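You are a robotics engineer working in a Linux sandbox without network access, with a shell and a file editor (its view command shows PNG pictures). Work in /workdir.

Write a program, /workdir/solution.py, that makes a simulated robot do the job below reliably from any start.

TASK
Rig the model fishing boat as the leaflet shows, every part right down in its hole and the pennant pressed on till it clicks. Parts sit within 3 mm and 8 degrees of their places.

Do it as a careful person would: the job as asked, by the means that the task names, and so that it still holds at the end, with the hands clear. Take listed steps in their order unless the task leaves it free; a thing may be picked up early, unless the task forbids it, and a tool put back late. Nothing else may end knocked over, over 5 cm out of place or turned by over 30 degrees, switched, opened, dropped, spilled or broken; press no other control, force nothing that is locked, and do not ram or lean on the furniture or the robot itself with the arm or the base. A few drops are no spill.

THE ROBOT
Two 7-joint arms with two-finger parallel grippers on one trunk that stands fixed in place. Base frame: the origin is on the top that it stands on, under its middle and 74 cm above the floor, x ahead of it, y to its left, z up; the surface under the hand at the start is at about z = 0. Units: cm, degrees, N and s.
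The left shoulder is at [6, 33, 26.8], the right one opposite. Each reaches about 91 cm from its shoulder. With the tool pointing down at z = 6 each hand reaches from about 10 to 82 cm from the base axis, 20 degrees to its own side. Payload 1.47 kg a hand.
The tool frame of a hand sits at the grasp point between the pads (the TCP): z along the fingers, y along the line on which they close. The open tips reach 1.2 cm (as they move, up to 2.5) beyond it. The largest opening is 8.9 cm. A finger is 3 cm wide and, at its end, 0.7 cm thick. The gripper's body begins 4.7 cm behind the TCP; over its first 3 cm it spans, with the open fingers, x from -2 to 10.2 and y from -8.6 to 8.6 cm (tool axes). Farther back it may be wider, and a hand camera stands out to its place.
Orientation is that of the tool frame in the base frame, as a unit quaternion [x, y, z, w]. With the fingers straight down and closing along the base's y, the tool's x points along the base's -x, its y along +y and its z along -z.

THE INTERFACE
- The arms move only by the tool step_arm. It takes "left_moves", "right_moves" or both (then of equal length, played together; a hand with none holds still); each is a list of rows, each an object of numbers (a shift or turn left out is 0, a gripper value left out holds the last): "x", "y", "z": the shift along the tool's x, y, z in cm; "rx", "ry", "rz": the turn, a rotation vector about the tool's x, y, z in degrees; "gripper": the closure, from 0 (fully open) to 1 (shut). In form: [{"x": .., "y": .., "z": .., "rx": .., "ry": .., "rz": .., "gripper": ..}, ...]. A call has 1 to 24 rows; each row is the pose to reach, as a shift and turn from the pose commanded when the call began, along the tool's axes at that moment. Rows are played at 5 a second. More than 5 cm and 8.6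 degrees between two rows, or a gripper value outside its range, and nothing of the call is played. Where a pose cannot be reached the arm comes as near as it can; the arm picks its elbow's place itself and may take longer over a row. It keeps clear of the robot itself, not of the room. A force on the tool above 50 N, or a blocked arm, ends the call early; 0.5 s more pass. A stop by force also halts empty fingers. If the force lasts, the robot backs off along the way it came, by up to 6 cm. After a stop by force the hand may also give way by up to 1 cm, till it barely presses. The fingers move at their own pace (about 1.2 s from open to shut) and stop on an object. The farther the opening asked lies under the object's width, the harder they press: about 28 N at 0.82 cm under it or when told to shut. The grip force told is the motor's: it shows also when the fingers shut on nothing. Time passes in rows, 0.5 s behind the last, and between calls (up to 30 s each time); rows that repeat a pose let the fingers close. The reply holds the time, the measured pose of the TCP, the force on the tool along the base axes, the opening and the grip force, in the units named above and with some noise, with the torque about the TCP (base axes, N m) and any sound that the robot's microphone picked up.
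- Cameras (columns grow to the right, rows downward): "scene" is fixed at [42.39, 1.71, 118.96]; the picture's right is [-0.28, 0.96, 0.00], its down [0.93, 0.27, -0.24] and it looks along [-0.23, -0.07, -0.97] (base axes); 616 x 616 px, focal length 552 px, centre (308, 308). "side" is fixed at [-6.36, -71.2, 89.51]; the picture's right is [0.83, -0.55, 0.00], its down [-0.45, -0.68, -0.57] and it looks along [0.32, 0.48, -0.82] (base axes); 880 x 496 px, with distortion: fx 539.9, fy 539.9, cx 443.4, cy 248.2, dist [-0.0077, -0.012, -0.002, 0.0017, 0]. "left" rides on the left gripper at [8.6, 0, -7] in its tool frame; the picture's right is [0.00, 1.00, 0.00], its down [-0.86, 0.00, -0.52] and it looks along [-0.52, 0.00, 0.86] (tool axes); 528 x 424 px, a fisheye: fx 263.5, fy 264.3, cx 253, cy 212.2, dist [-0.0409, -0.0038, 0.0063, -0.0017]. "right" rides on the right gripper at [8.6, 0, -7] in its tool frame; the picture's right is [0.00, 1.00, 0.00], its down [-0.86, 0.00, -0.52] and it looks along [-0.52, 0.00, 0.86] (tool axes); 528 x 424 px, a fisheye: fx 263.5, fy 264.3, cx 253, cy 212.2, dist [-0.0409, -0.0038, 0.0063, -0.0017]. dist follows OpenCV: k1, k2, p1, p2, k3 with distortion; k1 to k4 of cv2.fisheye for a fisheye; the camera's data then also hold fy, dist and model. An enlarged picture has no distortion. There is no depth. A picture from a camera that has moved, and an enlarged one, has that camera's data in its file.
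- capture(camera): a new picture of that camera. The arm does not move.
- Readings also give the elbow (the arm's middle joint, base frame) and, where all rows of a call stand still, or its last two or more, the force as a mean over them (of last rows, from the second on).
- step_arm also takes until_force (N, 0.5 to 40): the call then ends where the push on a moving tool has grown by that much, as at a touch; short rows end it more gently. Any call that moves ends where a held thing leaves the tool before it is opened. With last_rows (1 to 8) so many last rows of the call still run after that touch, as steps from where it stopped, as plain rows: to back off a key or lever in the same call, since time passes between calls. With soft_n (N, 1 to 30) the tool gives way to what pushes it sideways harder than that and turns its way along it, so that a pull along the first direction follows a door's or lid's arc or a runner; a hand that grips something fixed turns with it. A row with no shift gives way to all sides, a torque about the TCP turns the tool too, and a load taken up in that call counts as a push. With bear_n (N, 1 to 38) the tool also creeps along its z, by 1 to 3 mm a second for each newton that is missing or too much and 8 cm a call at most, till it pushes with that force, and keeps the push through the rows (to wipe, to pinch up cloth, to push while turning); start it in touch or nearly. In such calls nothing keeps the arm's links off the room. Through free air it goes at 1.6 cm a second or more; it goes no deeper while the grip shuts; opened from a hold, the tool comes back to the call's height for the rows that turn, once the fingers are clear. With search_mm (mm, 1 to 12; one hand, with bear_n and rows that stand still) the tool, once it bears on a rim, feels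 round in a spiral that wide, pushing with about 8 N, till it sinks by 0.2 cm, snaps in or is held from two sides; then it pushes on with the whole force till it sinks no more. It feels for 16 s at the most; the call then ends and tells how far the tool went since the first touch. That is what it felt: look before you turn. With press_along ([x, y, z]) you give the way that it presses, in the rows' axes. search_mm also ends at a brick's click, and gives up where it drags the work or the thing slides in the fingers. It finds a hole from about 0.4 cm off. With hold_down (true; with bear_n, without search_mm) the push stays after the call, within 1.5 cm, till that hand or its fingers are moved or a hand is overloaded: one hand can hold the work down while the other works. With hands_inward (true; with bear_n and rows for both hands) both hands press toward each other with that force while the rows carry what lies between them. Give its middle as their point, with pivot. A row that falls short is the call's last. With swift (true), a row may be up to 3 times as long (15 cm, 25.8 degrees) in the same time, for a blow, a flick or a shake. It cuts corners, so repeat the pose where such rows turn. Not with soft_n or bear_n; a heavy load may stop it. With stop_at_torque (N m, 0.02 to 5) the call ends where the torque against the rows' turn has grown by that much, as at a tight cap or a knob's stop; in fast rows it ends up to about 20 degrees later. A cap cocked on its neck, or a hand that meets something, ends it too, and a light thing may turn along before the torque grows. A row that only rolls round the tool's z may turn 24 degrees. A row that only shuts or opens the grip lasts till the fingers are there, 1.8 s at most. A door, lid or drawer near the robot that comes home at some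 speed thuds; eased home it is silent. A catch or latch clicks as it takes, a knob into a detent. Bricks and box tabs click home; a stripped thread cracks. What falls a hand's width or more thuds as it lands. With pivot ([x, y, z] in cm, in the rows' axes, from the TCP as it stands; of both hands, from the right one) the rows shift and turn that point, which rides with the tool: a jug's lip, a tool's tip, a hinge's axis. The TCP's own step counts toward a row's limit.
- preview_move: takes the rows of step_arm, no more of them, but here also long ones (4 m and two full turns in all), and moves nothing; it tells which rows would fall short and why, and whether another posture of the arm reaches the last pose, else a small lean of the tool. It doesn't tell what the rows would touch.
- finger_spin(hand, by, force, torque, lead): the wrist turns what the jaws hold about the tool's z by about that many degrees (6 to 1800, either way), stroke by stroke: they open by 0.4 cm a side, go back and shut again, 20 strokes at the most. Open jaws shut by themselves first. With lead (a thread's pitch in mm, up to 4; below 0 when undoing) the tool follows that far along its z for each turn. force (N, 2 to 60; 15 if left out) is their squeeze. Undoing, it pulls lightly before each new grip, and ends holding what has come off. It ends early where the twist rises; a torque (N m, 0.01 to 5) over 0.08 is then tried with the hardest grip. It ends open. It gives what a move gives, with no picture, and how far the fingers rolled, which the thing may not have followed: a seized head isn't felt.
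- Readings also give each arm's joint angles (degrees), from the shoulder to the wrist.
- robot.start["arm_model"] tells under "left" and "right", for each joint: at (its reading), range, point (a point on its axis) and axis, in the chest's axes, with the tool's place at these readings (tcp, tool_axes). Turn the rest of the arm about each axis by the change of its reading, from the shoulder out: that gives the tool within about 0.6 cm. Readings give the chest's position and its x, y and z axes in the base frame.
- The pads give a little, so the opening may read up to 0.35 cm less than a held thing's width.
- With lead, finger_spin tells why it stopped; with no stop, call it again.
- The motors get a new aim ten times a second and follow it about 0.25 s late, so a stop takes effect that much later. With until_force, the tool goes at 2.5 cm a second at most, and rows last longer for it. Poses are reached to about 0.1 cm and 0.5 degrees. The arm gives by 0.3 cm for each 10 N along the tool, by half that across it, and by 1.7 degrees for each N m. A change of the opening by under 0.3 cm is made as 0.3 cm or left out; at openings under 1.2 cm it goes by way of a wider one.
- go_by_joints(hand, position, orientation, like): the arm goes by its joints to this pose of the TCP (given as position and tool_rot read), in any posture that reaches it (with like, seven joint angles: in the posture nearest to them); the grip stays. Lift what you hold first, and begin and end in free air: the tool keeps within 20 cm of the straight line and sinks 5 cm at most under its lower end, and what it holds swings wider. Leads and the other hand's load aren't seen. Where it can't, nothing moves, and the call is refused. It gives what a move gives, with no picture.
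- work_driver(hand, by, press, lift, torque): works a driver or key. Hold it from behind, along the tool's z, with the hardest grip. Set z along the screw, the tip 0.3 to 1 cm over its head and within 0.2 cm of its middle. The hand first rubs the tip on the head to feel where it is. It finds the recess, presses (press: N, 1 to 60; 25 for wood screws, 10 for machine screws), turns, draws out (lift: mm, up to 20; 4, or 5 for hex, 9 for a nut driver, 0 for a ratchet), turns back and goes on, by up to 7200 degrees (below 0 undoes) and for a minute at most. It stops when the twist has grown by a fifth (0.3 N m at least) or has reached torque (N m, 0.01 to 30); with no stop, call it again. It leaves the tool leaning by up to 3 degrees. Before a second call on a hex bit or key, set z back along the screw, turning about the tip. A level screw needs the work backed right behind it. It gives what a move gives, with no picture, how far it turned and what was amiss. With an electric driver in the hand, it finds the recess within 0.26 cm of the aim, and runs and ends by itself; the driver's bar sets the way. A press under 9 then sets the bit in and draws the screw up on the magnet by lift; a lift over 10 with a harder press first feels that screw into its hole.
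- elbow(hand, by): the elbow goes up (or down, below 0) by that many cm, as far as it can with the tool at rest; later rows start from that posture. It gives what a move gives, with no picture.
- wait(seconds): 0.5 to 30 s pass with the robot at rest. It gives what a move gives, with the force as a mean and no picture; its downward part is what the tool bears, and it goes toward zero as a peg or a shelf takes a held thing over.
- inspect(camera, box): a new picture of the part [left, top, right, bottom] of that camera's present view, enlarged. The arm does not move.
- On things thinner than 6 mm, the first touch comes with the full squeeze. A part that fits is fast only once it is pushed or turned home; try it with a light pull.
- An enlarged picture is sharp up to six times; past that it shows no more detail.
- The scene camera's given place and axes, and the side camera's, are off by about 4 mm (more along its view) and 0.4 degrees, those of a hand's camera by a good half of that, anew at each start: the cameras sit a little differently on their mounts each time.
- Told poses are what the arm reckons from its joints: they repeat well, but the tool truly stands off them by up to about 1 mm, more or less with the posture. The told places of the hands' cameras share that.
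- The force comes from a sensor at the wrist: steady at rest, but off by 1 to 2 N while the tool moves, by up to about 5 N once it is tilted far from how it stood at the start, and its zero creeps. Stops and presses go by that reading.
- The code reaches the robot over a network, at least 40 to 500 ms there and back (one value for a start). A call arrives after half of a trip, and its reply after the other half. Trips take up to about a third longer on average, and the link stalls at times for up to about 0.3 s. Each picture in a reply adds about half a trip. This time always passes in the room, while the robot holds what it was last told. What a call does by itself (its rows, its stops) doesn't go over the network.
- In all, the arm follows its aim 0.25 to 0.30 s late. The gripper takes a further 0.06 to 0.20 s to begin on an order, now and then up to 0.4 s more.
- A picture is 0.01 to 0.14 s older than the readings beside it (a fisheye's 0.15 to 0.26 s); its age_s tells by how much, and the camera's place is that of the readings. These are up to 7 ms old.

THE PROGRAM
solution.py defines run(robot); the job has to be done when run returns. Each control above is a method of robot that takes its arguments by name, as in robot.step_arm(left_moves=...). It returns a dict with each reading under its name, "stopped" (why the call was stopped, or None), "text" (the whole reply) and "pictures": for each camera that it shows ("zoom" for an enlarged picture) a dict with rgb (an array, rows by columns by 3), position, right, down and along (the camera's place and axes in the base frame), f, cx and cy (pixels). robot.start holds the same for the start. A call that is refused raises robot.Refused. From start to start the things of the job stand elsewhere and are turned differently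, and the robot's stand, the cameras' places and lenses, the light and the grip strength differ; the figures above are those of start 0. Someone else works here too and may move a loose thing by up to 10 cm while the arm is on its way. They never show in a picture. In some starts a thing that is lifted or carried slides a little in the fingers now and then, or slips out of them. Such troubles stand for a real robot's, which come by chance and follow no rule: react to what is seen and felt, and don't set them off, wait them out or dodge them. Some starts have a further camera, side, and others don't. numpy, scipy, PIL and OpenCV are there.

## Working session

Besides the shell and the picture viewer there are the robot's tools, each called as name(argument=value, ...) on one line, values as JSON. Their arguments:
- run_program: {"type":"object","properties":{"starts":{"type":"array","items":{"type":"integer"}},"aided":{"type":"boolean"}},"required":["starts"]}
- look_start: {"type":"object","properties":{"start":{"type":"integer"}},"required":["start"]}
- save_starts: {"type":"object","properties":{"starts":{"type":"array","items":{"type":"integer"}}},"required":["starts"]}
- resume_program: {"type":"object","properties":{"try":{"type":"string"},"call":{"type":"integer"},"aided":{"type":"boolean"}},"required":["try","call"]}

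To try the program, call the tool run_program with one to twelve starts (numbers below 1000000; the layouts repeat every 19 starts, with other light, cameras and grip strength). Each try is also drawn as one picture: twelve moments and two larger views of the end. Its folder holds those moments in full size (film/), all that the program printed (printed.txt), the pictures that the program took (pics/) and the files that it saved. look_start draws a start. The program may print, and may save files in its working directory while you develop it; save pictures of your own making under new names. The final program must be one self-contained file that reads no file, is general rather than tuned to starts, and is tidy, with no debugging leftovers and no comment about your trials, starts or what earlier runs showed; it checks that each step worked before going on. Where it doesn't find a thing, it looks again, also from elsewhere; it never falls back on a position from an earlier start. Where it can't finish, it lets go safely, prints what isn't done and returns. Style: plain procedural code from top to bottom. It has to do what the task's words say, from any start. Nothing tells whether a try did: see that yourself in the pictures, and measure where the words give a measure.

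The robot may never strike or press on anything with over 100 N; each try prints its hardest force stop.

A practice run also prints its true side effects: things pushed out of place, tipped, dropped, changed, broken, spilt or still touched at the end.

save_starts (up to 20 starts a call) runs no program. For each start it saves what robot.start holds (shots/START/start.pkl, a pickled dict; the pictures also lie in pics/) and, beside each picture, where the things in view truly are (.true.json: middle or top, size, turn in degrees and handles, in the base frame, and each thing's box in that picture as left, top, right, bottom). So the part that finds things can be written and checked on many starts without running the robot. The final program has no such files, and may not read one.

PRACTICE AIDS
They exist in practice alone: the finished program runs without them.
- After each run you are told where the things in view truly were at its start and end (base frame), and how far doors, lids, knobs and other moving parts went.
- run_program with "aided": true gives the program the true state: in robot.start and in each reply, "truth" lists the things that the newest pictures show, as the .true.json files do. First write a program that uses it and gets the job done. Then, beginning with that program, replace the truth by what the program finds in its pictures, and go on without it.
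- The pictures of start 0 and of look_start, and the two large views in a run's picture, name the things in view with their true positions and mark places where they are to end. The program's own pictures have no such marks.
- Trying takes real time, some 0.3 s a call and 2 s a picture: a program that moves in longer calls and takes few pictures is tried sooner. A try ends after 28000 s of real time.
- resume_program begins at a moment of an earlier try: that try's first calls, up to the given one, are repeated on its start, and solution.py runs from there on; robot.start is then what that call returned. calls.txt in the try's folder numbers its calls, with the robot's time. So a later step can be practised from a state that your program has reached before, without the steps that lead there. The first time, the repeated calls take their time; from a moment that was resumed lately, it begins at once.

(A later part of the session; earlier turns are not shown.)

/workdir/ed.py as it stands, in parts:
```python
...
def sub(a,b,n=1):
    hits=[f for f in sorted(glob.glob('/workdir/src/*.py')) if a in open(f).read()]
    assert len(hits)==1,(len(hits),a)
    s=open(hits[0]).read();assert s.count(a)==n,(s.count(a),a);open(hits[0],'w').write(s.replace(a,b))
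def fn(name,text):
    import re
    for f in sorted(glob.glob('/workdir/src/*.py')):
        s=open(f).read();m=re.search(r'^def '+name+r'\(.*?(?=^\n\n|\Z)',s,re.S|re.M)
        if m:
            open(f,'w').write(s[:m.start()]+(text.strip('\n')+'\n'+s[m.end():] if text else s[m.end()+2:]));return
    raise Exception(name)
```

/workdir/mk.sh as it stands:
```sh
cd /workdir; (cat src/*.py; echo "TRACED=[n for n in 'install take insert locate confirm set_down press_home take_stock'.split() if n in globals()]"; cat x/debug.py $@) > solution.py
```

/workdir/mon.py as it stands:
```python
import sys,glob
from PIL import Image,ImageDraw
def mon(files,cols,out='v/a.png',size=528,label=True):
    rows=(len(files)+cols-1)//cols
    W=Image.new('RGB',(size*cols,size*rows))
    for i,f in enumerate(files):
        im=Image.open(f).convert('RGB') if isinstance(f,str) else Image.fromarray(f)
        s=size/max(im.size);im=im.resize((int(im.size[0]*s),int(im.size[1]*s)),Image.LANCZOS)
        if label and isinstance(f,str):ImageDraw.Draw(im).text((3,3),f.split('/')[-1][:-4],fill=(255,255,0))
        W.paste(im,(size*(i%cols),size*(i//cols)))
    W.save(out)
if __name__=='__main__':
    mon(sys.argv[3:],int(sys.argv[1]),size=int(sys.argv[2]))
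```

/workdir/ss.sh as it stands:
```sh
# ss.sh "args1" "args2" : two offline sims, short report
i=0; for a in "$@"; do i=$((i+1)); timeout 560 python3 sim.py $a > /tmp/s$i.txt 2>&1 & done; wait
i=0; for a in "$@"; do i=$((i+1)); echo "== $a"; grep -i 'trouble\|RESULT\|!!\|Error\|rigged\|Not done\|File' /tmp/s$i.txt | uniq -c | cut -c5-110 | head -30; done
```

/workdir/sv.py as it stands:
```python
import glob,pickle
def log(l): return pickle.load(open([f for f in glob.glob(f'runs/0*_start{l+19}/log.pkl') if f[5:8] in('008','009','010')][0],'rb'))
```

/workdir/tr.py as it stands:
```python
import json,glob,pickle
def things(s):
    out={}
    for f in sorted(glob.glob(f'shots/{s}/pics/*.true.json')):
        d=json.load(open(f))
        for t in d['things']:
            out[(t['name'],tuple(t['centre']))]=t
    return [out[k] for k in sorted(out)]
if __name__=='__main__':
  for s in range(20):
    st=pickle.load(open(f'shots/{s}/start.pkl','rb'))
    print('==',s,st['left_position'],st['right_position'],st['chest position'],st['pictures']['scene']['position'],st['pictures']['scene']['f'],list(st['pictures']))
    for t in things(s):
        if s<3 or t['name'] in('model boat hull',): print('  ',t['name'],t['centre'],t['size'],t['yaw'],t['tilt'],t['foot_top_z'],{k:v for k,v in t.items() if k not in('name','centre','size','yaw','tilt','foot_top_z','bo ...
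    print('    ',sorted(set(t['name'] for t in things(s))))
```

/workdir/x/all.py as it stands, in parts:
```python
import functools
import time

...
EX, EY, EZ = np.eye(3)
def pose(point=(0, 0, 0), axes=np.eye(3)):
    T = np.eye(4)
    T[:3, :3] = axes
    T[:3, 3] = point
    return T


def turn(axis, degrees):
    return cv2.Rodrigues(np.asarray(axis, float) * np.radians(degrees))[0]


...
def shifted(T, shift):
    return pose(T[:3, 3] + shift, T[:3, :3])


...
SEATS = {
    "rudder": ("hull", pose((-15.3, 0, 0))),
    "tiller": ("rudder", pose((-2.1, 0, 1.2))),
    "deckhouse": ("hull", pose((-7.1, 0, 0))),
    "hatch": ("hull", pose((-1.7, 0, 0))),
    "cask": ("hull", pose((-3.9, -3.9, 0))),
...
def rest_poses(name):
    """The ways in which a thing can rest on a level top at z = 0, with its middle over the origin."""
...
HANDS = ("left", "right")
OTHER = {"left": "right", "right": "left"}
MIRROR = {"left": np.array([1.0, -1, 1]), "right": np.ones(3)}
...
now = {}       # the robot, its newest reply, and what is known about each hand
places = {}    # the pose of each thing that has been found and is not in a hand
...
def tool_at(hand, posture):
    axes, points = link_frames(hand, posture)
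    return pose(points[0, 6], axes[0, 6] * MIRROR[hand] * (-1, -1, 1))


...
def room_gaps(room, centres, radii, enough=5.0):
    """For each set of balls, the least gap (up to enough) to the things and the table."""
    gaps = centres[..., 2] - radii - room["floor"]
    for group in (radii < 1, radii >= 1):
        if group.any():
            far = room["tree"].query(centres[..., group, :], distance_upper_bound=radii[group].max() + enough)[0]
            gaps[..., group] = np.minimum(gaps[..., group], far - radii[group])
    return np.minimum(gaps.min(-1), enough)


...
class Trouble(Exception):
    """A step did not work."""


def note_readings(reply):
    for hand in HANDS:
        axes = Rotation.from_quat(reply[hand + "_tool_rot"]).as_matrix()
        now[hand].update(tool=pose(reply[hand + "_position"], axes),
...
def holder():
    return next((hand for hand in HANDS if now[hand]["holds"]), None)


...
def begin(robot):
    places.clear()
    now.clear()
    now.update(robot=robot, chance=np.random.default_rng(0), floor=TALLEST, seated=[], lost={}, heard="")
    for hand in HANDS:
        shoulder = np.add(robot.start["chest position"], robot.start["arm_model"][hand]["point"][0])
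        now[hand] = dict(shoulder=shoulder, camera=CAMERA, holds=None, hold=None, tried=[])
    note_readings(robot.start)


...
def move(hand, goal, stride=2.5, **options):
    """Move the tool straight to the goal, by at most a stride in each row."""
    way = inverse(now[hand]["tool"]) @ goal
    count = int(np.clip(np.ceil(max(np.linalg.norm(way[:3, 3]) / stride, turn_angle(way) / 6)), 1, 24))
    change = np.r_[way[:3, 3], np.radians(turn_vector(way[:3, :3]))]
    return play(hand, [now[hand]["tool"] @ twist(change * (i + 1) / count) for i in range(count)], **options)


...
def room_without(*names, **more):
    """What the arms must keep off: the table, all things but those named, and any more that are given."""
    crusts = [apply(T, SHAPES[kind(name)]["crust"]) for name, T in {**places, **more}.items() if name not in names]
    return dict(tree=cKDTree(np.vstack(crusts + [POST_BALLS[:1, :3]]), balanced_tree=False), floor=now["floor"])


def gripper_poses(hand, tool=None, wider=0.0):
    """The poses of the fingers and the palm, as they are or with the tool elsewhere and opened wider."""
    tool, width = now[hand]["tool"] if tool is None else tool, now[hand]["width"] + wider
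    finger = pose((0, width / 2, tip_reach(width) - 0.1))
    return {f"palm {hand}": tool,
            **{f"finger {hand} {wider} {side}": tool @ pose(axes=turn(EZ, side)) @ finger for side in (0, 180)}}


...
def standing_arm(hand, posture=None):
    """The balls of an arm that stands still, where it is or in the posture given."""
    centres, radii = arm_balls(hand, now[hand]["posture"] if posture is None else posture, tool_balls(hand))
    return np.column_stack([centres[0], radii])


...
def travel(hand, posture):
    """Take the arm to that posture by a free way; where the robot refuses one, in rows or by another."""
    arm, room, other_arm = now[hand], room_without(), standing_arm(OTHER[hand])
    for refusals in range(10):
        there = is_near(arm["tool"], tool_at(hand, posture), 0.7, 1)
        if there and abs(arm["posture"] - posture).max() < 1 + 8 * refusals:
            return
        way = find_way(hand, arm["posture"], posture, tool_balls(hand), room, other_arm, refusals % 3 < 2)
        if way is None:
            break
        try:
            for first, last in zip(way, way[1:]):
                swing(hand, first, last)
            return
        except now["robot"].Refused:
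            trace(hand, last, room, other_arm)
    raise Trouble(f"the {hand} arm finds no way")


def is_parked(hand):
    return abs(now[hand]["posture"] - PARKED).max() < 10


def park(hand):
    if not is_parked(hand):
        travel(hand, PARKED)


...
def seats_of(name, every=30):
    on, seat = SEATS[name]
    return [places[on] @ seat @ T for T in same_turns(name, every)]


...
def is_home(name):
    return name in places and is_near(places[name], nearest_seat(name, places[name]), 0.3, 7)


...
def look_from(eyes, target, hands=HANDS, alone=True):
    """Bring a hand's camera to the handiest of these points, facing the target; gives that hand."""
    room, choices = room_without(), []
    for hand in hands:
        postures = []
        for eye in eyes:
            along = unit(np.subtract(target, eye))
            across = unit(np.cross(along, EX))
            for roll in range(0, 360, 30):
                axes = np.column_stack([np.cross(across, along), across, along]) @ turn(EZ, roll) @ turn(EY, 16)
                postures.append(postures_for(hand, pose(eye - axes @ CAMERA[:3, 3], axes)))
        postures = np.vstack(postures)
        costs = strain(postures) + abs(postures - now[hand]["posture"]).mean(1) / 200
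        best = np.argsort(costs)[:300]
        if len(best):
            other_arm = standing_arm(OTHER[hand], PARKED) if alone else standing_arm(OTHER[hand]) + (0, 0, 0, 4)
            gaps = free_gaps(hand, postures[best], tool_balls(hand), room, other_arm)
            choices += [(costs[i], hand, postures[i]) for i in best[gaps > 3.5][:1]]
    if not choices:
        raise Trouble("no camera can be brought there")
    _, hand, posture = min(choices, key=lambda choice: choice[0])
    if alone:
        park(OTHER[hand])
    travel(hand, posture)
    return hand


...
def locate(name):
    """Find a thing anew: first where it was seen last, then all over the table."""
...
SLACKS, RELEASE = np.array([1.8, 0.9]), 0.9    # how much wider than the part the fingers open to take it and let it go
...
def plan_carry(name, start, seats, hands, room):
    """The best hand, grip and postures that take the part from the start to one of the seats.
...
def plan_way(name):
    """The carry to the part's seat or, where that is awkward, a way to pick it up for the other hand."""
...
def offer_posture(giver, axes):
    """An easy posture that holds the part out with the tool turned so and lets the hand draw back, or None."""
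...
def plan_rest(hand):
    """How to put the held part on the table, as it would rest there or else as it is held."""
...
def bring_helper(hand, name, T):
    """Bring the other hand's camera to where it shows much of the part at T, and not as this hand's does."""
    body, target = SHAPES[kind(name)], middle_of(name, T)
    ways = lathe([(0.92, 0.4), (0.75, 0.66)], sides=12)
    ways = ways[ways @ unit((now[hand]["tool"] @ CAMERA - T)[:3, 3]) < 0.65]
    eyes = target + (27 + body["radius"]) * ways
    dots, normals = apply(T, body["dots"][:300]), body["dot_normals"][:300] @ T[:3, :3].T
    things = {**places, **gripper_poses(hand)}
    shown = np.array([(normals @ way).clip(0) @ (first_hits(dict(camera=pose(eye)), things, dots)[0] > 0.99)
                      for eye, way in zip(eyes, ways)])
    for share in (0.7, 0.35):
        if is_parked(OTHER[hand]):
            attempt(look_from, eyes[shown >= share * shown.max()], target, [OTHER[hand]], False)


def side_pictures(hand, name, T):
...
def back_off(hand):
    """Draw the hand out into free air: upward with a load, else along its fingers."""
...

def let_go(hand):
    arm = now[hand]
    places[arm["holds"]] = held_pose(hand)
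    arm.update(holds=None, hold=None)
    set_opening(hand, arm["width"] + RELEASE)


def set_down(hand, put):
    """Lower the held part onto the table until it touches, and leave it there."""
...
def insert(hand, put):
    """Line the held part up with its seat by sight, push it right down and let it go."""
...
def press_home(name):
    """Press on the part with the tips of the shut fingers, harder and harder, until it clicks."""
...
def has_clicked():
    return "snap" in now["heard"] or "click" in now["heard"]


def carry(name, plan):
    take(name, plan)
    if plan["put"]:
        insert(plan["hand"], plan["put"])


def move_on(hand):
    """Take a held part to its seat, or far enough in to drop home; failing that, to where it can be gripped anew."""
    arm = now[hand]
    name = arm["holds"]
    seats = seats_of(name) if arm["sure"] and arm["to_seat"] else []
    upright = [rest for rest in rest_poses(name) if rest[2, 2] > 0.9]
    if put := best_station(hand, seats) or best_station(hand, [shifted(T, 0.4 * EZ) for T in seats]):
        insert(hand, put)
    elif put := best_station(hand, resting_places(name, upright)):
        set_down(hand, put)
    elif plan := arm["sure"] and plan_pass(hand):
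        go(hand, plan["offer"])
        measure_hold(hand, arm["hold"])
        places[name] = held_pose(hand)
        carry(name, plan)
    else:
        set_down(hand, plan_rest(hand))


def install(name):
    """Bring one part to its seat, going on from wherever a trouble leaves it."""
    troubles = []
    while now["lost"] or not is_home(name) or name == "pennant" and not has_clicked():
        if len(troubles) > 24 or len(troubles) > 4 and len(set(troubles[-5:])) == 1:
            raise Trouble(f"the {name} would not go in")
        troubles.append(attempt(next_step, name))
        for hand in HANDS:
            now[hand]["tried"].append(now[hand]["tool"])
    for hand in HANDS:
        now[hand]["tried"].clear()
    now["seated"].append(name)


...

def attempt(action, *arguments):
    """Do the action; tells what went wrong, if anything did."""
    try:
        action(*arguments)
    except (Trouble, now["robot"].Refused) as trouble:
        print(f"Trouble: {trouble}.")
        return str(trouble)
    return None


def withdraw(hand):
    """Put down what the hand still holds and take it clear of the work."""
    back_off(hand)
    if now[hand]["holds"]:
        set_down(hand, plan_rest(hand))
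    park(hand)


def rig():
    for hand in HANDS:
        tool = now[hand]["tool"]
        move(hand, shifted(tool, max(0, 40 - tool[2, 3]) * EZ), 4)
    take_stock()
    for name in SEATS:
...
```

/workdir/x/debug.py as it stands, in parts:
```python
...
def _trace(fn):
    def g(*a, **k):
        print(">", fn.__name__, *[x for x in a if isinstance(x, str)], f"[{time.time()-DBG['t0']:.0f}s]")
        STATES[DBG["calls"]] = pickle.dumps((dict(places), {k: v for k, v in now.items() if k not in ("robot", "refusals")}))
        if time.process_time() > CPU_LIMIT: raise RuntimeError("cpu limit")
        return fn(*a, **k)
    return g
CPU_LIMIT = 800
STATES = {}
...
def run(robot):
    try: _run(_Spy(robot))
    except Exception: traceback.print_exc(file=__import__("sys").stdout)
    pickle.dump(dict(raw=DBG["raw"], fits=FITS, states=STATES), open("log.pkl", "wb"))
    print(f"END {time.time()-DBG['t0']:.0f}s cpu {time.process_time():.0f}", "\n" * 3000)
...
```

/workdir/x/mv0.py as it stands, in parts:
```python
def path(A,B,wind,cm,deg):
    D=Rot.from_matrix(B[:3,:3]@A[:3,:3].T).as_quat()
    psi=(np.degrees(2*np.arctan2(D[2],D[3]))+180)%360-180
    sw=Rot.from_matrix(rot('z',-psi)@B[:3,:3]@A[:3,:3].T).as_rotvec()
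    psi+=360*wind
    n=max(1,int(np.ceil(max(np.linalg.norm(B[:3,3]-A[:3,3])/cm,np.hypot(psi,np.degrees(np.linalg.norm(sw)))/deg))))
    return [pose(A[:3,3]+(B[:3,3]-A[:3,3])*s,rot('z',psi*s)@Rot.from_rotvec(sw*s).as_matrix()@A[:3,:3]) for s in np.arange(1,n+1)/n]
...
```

```bash
cd /workdir && cat tp.py x/tl.py ed.py two.sh; cat sm.py
```

```text
from dev import *
import sys
def setup(l):
    begin(Fake(l));places.update(pickle.load(open(f'x/places{l}.pkl','rb')));now['floor']=0
    tr=truth(l)
    for n,z in zip(TOPS,(8,2.4,2.4)):places[n]=pose(np.r_[places[n][:2,3],z],turn(EZ,np.degrees(np.arctan2(places[n][1,0],places[n][0,0]))))
    places.update({n:places[r]@T for n,(r,T) in SLOTS.items() if n not in FITTINGS})
    for n in FITTINGS:
        if n in tr: places[n]=tr[n]
    for k,r,c,n in((14,'023_start52',433,'cask'),(5,'023_start43',110,'deckhouse')):
        if l==k: places[n]=pickle.load(open(f'x/lying{l}.pkl','rb'))
def lean(T): return np.degrees(np.arccos(np.clip(-T[2,2],-1,1)))
if __name__=='__main__':
  sys.path.insert(0,'x');from tl import chain;import re
  for l in eval(sys.argv[1]):
    setup(l);s=f'L{l}';T0=time.time()
    for n,(on,seat) in SEATS.items():
        c=chain(n);m=re.fullmatch(r' \[. ([\d.]+) [^]]*\] ok',c)
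        if not m or float(m[1])>2.6:s+=f' | {n[:4]}{c}'
        places[n]=places[on]@seat
    print(s,f'{time.time()-T0:.0f}s',flush=True)
import sys;sys.path.insert(0,'/workdir')
from tp import *
def desc(p):
    H=inverse(p['pick']['hold'])
    return f" [{p['hand'][0]} {p['cost']:.1f} {lean(p['pick']['part']@H):.0f}"+(f"/{lean(p['put']['part']@H):.0f}" if p['put'] else '')+f" w{p['width']}]"
def chain(n,steps=6):
    s=''
    for h in HANDS:now[h].update(tried=[],holds=None,hold=None)
    for i in range(steps):
        h=holder()
        if h:
            put=best_station(h,resting_places(n,[r for r in rest_poses(n) if r[2,2]>.9]))
            p=None if put else plan_pass(h)
            if not p:
                try:put=put or plan_rest(h)
                except Trouble:s+=' NOREST';break
                places[n]=put['part'];s+=f" down{put['part'][2,2]:.1f}"
            now[h].update(holds=None,hold=None)
            if not p:continue
        else:
            try:p=plan_way(n);places.pop(n)
            except Trouble: return s+' NONE'
        s+=desc(p)
        if p['put']:return s+' ok'
        T=p['pick']['part']@inverse(p['pick']['hold'])
        now[p['hand']].update(holds=n,hold=p['pick']['hold'],width=p['width'],tool=T);now[p['hand']]['tried'].append(T)
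    for h in HANDS:now[h].update(tried=[],holds=None,hold=None)
    return s+' LOOP'
if __name__=='__main__':
  for n in eval(sys.argv[1]):
    setup(4)
    for m in list(SEATS)[:list(SEATS).index(n)]:places[m]=seats_of(m)[0]
    for r in rest_poses(n):
        t=time.time();spot=resting_places(n,[pose()])[0];places[n]=spot@pose(axes=turn(EZ,70))@r
        print(n,r[2,:3].round(1),chain(n),f'{time.time()-t:.0f}s',flush=True)
import glob
def sub(a,b,n=1):
    hits=[f for f in sorted(glob.glob('/workdir/src/*.py')) if a in open(f).read()]
    assert len(hits)==1,(len(hits),a)
    s=open(hits[0]).read();assert s.count(a)==n,(s.count(a),a);open(hits[0],'w').write(s.replace(a,b))
def fn(name,text):
    import re
    for f in sorted(glob.glob('/workdir/src/*.py')):
        s=open(f).read();m=re.search(r'^def '+name+r'\(.*?(?=^\n\n|\Z)',s,re.S|re.M)
        if m:
            open(f,'w').write(s[:m.start()]+(text.strip('\n')+'\n'+s[m.end():] if text else s[m.end()+2:]));return
    raise Exception(name)
python3 $1 "range(0,19,2)" > v/o1.txt 2>&1 & python3 $1 "range(1,19,2)" > v/o2.txt 2>&1; wait; cat v/o1.txt v/o2.txt
# sm.py RUN.START [from-regex [max lines [width]]] [-v]: compact summary of printed.txt
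import sys,re,glob
V='-v' in sys.argv;A=[a for a in sys.argv[1:] if a!='-v']
f=A[0] if '/' in A[0] else glob.glob('runs/%s_*t%s/printed.txt'%(A[0].split('.')[0].zfill(3),A[0].split('.')[1]))[0]
N=lambda s:[float(x) for x in re.findall(r'-?\d+\.?\d*',s)]
g=lambda v,d=2:','.join((f'%.{d}f'%x).replace('0.','.',1) if abs(x)<1 else f'%.{d}f'%x for x in v)
out=[''];last=None;call=0
for l in open(f):
    l=l.rstrip();t=l.split()
    if not t:continue
    if t[0].startswith('fit'):
        key=(t[1],l[l.index('p['):l.index(']')]);s=float(l.split('sup ')[1][:4])
        if key!=last and (V or s<.7):out[-1]+=f' {t[0][3:]}:{t[1][:3]}{g([s])}'
        last=key
    elif t[0][0]=='#':
        call=t[0]
        if 'left the' in l or 'short' in l or 'heard' in l or ('stopped' in l and 'FORCE' not in l):out[-1]+=f' {call}!'+('slip' if 'left the' in l else 'short' if 'short' in l else l[l.index('heard'):][:20] if 'heard' in l else 'stop')
    elif t[0]=='OFF':n=N(l);out[-1]+=f' <{g(n[3:6])}>'
    elif t[0]=='SEAT':n=N(l[l.index('['):]);out[-1]+=f" SEAT{'' if 'True' in l else '-NO'} {g(n[:3])} r{g(n[3:],0)}"
    elif t[0]=='PLAN':out[-1]+=' ['+re.sub(r' tcp.*','',l[re.search(' (left|right)',l).start()+1:])+(' to '+g(N(l.split('to')[-1]),0) if N(l.split('to')[-1])[2]<7 else '')+']'
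    elif t[0]=='CLOSER':
        n=N(l[l.index(' p',12+len(t[1])):])
        if V or n[1]>.8:out[-1]+=f' C(p{n[0]:.0f} {n[1]} {g(n[2:5],1)} up{n[7]:.1f})'
    elif t[0]=='search':
        if V:out.append(l)
    elif t[0]=='>':
        if t[1]=='install':out.append(f'{call} '+' '.join(t[2:]))
        elif t[1] in('set_down','press_home'):out[-1]+=' '+t[1]
    elif t[0]=='REFUSED':out[-1]+=' REFUSED'
    else:out.append(f' {call} '+l.replace('Trouble: the','!'))
if len(A)>1:out=out[next(i for i,l in enumerate(out) if re.search(A[1],l)):]
for l in out[:int(A[2]) if len(A)>2 else 45]:
    if l:print(l[:int(A[3]) if len(A)>3 else 330])
```

```bash
cd /workdir && cat > /tmp/e.py <<'EOF'
import sys;sys.path.insert(0,'/workdir')
from ed import *
sub('''            gaps[..., group] = np.minimum(gaps[..., group], far - radii[group])''','''            gaps[..., group] = np.minimum(gaps[..., group], far - radii[group] - room.get("spare", 0))''')
fn('plan_pass','''
def plan_pass(giver, seats):
    """The other hand's carry from this one to one of the seats, with the posture that offers the part; or None."""
    name, hold = now[giver]["holds"], now[giver]["hold"]
    postures = [offer_posture(giver, turn(EZ, yaw * MIRROR[giver][1]) @ turn(EY, tilt) @ turn(EZ, roll))
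                for yaw, tilt in ((90, 90), (45, 90), (90, 135), (70, 60)) for roll in range(0, 360, 45)]
    offers = [(tool_at(giver, posture), posture) for posture in postures if posture is not None]
    best = dict(cost=np.inf)
    for number, (tool, posture) in enumerate(sorted(offers, key=lambda offer: -(offer[0] @ hold)[2, 2])):
        room = room_without(**gripper_poses(giver, tool), **gripper_poses(giver, tool @ pose(-EZ), RELEASE))
        balls = standing_arm(giver, posture)
        room.update(other_arm=balls[balls[:, 3] > 2], spare=0.25)
        plan = plan_carry(name, tool @ hold, seats, [OTHER[giver]], room)
        best = min(best, dict(plan, offer=posture), key=lambda plan: plan["cost"])
        if best["cost"] < 2.5 + 0.12 * number:
            break
    return best if np.isfinite(best["cost"]) else None
''')
EOF
python3 - <<'EOF'
import sys;sys.path.insert(0,'/workdir')
from dev import *
for n in SEATS:
    print(n,[r[2,:3].round(1).tolist() for r in rest_poses(n)])
EOF
cat dev.py
```

```text
rudder [[-0.0, -1.0, 0.1], [-0.0, 1.0, 0.1], [-0.9, -0.0, 0.3], [1.0, -0.0, -0.3]]
tiller [[-0.0, -0.0, 1.0], [-0.0, -0.0, -1.0], [-0.1, 1.0, 0.0], [-0.1, -1.0, 0.0], [1.0, -0.0, 0.0]]
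deckhouse [[-0.0, -0.0, -1.0], [-1.0, -0.0, 0.1], [-0.0, 1.0, 0.1], [-0.8, 0.0, 0.6], [-0.0, 0.8, 0.6], [0.0, 0.0, 1.0]]
hatch [[-0.0, -0.0, -1.0], [0.0, 0.0, 1.0], [0.9, -0.0, 0.4], [1.0, -0.0, 0.0], [-0.0, 0.9, 0.4], [-0.0, 1.0, 0.0]]
cask [[-0.0, -1.0, 0.0], [-0.0, -0.0, -1.0], [0.0, 0.0, 1.0]]
windlass [[1.0, -0.0, -0.1], [-0.0, -0.0, -1.0], [0.0, 0.0, 1.0], [-0.0, -0.8, 0.6], [-0.0, -1.0, -0.2]]
mizzen [[0.0, 1.0, -0.0], [0.0, -1.0, -0.0]]
mainsail [[0.0, -1.0, -0.0], [0.0, 1.0, -0.0]]
jib [[-0.1, 1.0, -0.1], [-0.1, -1.0, -0.1]]
pole 1 [[-0.0, -1.0, -0.0]]
pole 2 [[-0.0, -1.0, -0.0]]
pennant [[0.2, -1.0, 0.0], [0.2, 1.0, 0.0], [0.3, -0.1, 0.9], [0.3, -0.0, -1.0]]
import os,glob,pickle,time,json
os.environ['OMP_NUM_THREADS']='1'
def source(): return ''.join(open(f).read() for f in sorted(glob.glob('/workdir/src/*.py')))
open('/workdir/x/all.py','w').write(source())
exec(compile(source(),'/workdir/x/all.py','exec'))
np.set_printoptions(precision=2,suppress=True,linewidth=200)
from mon import mon
from sv import log
from tr import things
NAMES={'model boat hull':'hull','red mainsail':'mainsail','white jib':'jib','yellow mizzen sail':'mizzen','fishing pole':'pole','deckhouse':'deckhouse','hatch cover':'hatch','windlass':'windlass','little cask':'cask','rudder':'rudder','tiller':'tiller','blue pennant':'pennant'}
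class Fake:
    class Refused(Exception):pass
    def __init__(s,l): s.start=pickle.load(open(f'/workdir/shots/{l}/start.pkl','rb'))
def truth(l):
    o={}
    for t in things(l):
        n=NAMES.get(t['name'])
        if n and n!='pole' and t['tilt']<10:
            R=turn(EZ,t['yaw']);o[n]=pose(t['centre']-R@SHAPES[n]['middle'],R)
    o['hull'][2,3]=8
    o['sail_rack']=o['rudder']@inverse(SLOTS['rudder'][1]);o['fittings_rack']=o['tiller']@inverse(SLOTS['tiller'][1])
    for r in('sail_rack','fittings_rack'):o[r][2,3]=2.4
    for n,(r,T) in SLOTS.items():
        if n not in FITTINGS:o[n]=o[r]@T
    return o
def pic(e):
    now[e['hand']]['width']=e['width'];p=read_picture(e['hand'],e['pic']);p['rgb']=e['pic']['rgb'];p['tag']=e['tag'];return p
def draw(p,items,crop=False,bodies=None):
    im=cv2.resize(p['rgb'],None,fx=2,fy=2,interpolation=cv2.INTER_CUBIC);us=[]
    for n,T in items.items():
        b=bodies[n] if bodies else SHAPES[kind(n)]
        for u in project(p,apply(T,outline(dict(p,body=b,screens={} if bodies else screens(p,n)),T)[0])):
            cv2.circle(im,tuple(np.round(u*2+.5).astype(int).tolist()),1,(0,255,255),-1);us.append(u*2)
    if crop and len(us):
        us=np.array(us);c=(us.min(0)+us.max(0))/2;r=min(528,int(np.ptp(us,axis=0).max()/2+25));c=np.clip(c,r,1056-r).astype(int)
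        im=im[c[1]-r:c[1]+r,c[0]-r:c[0]+r]
    return im
def pair(w):
    F=pose((0,w/2,tip_reach(w)));return shape(*[(c,apply(T,p)) for T in(F,pose(axes=turn(EZ,180))@F) for c,p in SHAPES['finger']['solids']],*SHAPES['palm']['solids'])
def cal(L):
    for h in HANDS:
        E=[e for e in L if e['tag']=='cal' and e['hand']==h];P=[pic(e) for e in E];T0=P[0]['tool']
        B=[pair(e['width']) for e in E]
        for p in P:p['camera']=T0@CAMERA
        T,s=refine([dict(p,body=b,screens={}) for p,b in zip(P,B)],T0,T0@CAMERA,np.array([.25,.25,.5,.004,.004,.004]),reaches=(60,40,25,15,8,5,3))
        now[h]['camera']=inverse(T)@T0@CAMERA
    return [draw(p,{'f':T},bodies={'f':b}) for p,b in zip(P,B)]
```

```bash
cd /workdir && cat > /tmp/e.py <<'EOF'
import sys;sys.path.insert(0,'/workdir')
from ed import *
sub('''            gaps[..., group] = np.minimum(gaps[..., group], far - radii[group])''','''            gaps[..., group] = np.minimum(gaps[..., group], far - radii[group] - room.get("spare", 0))''')
fn('plan_pass','''
def plan_pass(giver, seats):
    """The other hand's carry from this one to one of the seats, with the posture that offers the part; or None."""
    name, hold = now[giver]["holds"], now[giver]["hold"]
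    postures = [offer_posture(giver, turn(EZ, yaw * MIRROR[giver][1]) @ turn(EY, tilt) @ turn(EZ, roll))
                for yaw, tilt in ((90, 90), (45, 90), (90, 135), (70, 60)) for roll in range(0, 360, 45)]
    offers = [(tool_at(giver, posture), posture) for posture in postures if posture is not None]
    best = dict(cost=np.inf)
    for number, (tool, posture) in enumerate(sorted(offers, key=lambda offer: -(offer[0] @ hold)[2, 2])):
        room = room_without(**gripper_poses(giver, tool) | gripper_poses(giver, tool, RELEASE))
        balls = standing_arm(giver, posture)
        room.update(other_arm=balls[balls[:, 3] > 2], spare=0.2)
        plan = plan_carry(name, tool @ hold, seats, [OTHER[giver]], room)
        best = min(best, dict(plan, offer=posture), key=lambda plan: plan["cost"])
        if best["cost"] < 2.5 + 0.12 * number:
            break
    return best if np.isfinite(best["cost"]) else None
''')
sub('''    elif plan := arm["sure"] and plan_pass(hand):
''','''    elif plan := arm["sure"] and (plan_pass(hand, seats_of(name)) or name in now["laid"] and plan_pass(hand, [])):
''')
sub('''    let_go(hand)
    now["lost"][name] = places[name]
''','''    let_go(hand)
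    now["lost"][name] = places[name]
    now["laid"].add(name)
''')
sub('''seated=[], lost={}, heard="")''','''seated=[], lost={}, laid=set(), heard="")''')
fn('next_step','''
def clear_hands():
    """Draw both hands out into free air, an empty one first."""
    for hand in HANDS:
        places.pop(now[hand]["holds"], None)
        now["lost"].pop(now[hand]["holds"], None)
    for hand in sorted(HANDS, key=lambda hand: hand == holder()):
        back_off(hand)


def next_step(name):
    clear_hands()
    for thing in list(now["lost"]):
        locate(thing)
        del now["lost"][thing]
    if holder():
        move_on(holder())
    elif not is_home(name):
        carry(name, plan_way(name))
    elif name == "pennant" and not has_clicked():
        press_home(name)
''')
fn('attempt','''
def attempt(action, *arguments):
    """Do the action; tells what went wrong, if anything did."""
    try:
        action(*arguments)
    except Exception as trouble:
        print(f"Trouble: {trouble}.")
        return repr(trouble)
    return None
''')
fn('withdraw','''
def withdraw(hand):
    """Put down what the hand still holds, on a free spot or else right below, and take it clear of the work."""
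    attempt(clear_hands)
    if now[hand]["holds"]:
        now[hand]["sure"] = False
        attempt(lambda: set_down(hand, plan_rest(hand)))
    if now[hand]["holds"]:
        move(hand, shifted(now[hand]["tool"], -now[hand]["tool"][2, 3] * EZ), until_force=3)
        let_go(hand)
        back_off(hand)
    park(hand)
''')
sub('''    for share in (0.7, 0.35):
        if is_parked(OTHER[hand]):
            attempt(look_from, eyes[shown >= share * shown.max()], target, [OTHER[hand]], False)
''','''    for share in (0.7, 0.35):
        if is_parked(OTHER[hand]):
            with contextlib.suppress(OutOfReach):
                look_from(eyes[shown >= share * shown.max()], target, [OTHER[hand]], False)
''')
sub('import functools\n','import contextlib\nimport functools\n')
sub('''    """A step did not work."""
''','''    """A step did not work."""


class OutOfReach(Trouble):
    """An arm cannot get to where it is wanted."""
''')
sub('raise Trouble("no camera can be brought there")','raise OutOfReach("no camera can be brought there")')
sub('raise Trouble(f"the {hand} arm finds no way")','raise OutOfReach(f"the {hand} arm finds no way")')
EOF
python3 /tmp/e.py && sed -i 's/^CPU_LIMIT = 800/CPU_LIMIT = 1800/; s/raise RuntimeError("cpu limit")/raise KeyboardInterrupt("cpu limit")/; s/except Exception: traceback/except BaseException: traceback/' x/debug.py && cat >> x/debug.py <<'EOF'
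_attempt = attempt
def attempt(action, *a):
    def g():
        try: action(*a)
        except (Trouble, now["robot"].Refused): raise
        except Exception:
            traceback.print_exc(file=__import__("sys").stdout); raise
    return _attempt(g)
EOF
sh mk.sh && sh ss.sh "14 only=cask" "5 only=deckhouse"; grep PLAN /tmp/s1.txt /tmp/s2.txt | cut -c1-120
```

```text
== 14 only=cask
  1 Not done: windlass, mizzen, mainsail, jib, pole 1, pole 2, pennant.
  1 RESULT 14 missing [] bumps 0 calls 109
== 5 only=deckhouse
  1 Not done: hatch, cask, windlass, mizzen, mainsail, jib, pole 1, pole 2, pennant.
  1 RESULT 5 missing [] bumps 0 calls 70
/tmp/s1.txt:  PLAN cask right 8.5  lean 8 - w 1.87 tcp [-0.   -2.15  0.4 ] x [ 0.  0. -1.] to [0, 0, 9]
/tmp/s1.txt:  PLAN cask right 5.1  lean 0 - w 0.8 tcp [ 0.   -2.13 -1.7 ] x [-0.  0.  1.] to [0, 0, 9]
/tmp/s1.txt:  PLAN cask left 1.3 PASS lean 15 15 w 1.87 tcp [0.   0.07 3.61] x [-0.   -0.97  0.26] to [0, 0, 9]
/tmp/s2.txt:  PLAN deckhouse right 5.1  lean 16 - w 3.8 tcp [-1.7   0.45  0.7 ] x [ 0.26  0.97 -0.  ] to [0, 0, 9]
/tmp/s2.txt:  PLAN deckhouse left 4.2  lean 5 - w 2.4 tcp [-1.84  0.   -1.8 ] x [ 0. -0.  1.] to [0, 0, 9]
/tmp/s2.txt:  PLAN deckhouse right 2.1 PASS lean 15 30 w 3.6 tcp [0.   0.71 3.63] x [-0.   -0.87  0.5 ] to [0, 0, 9]
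```

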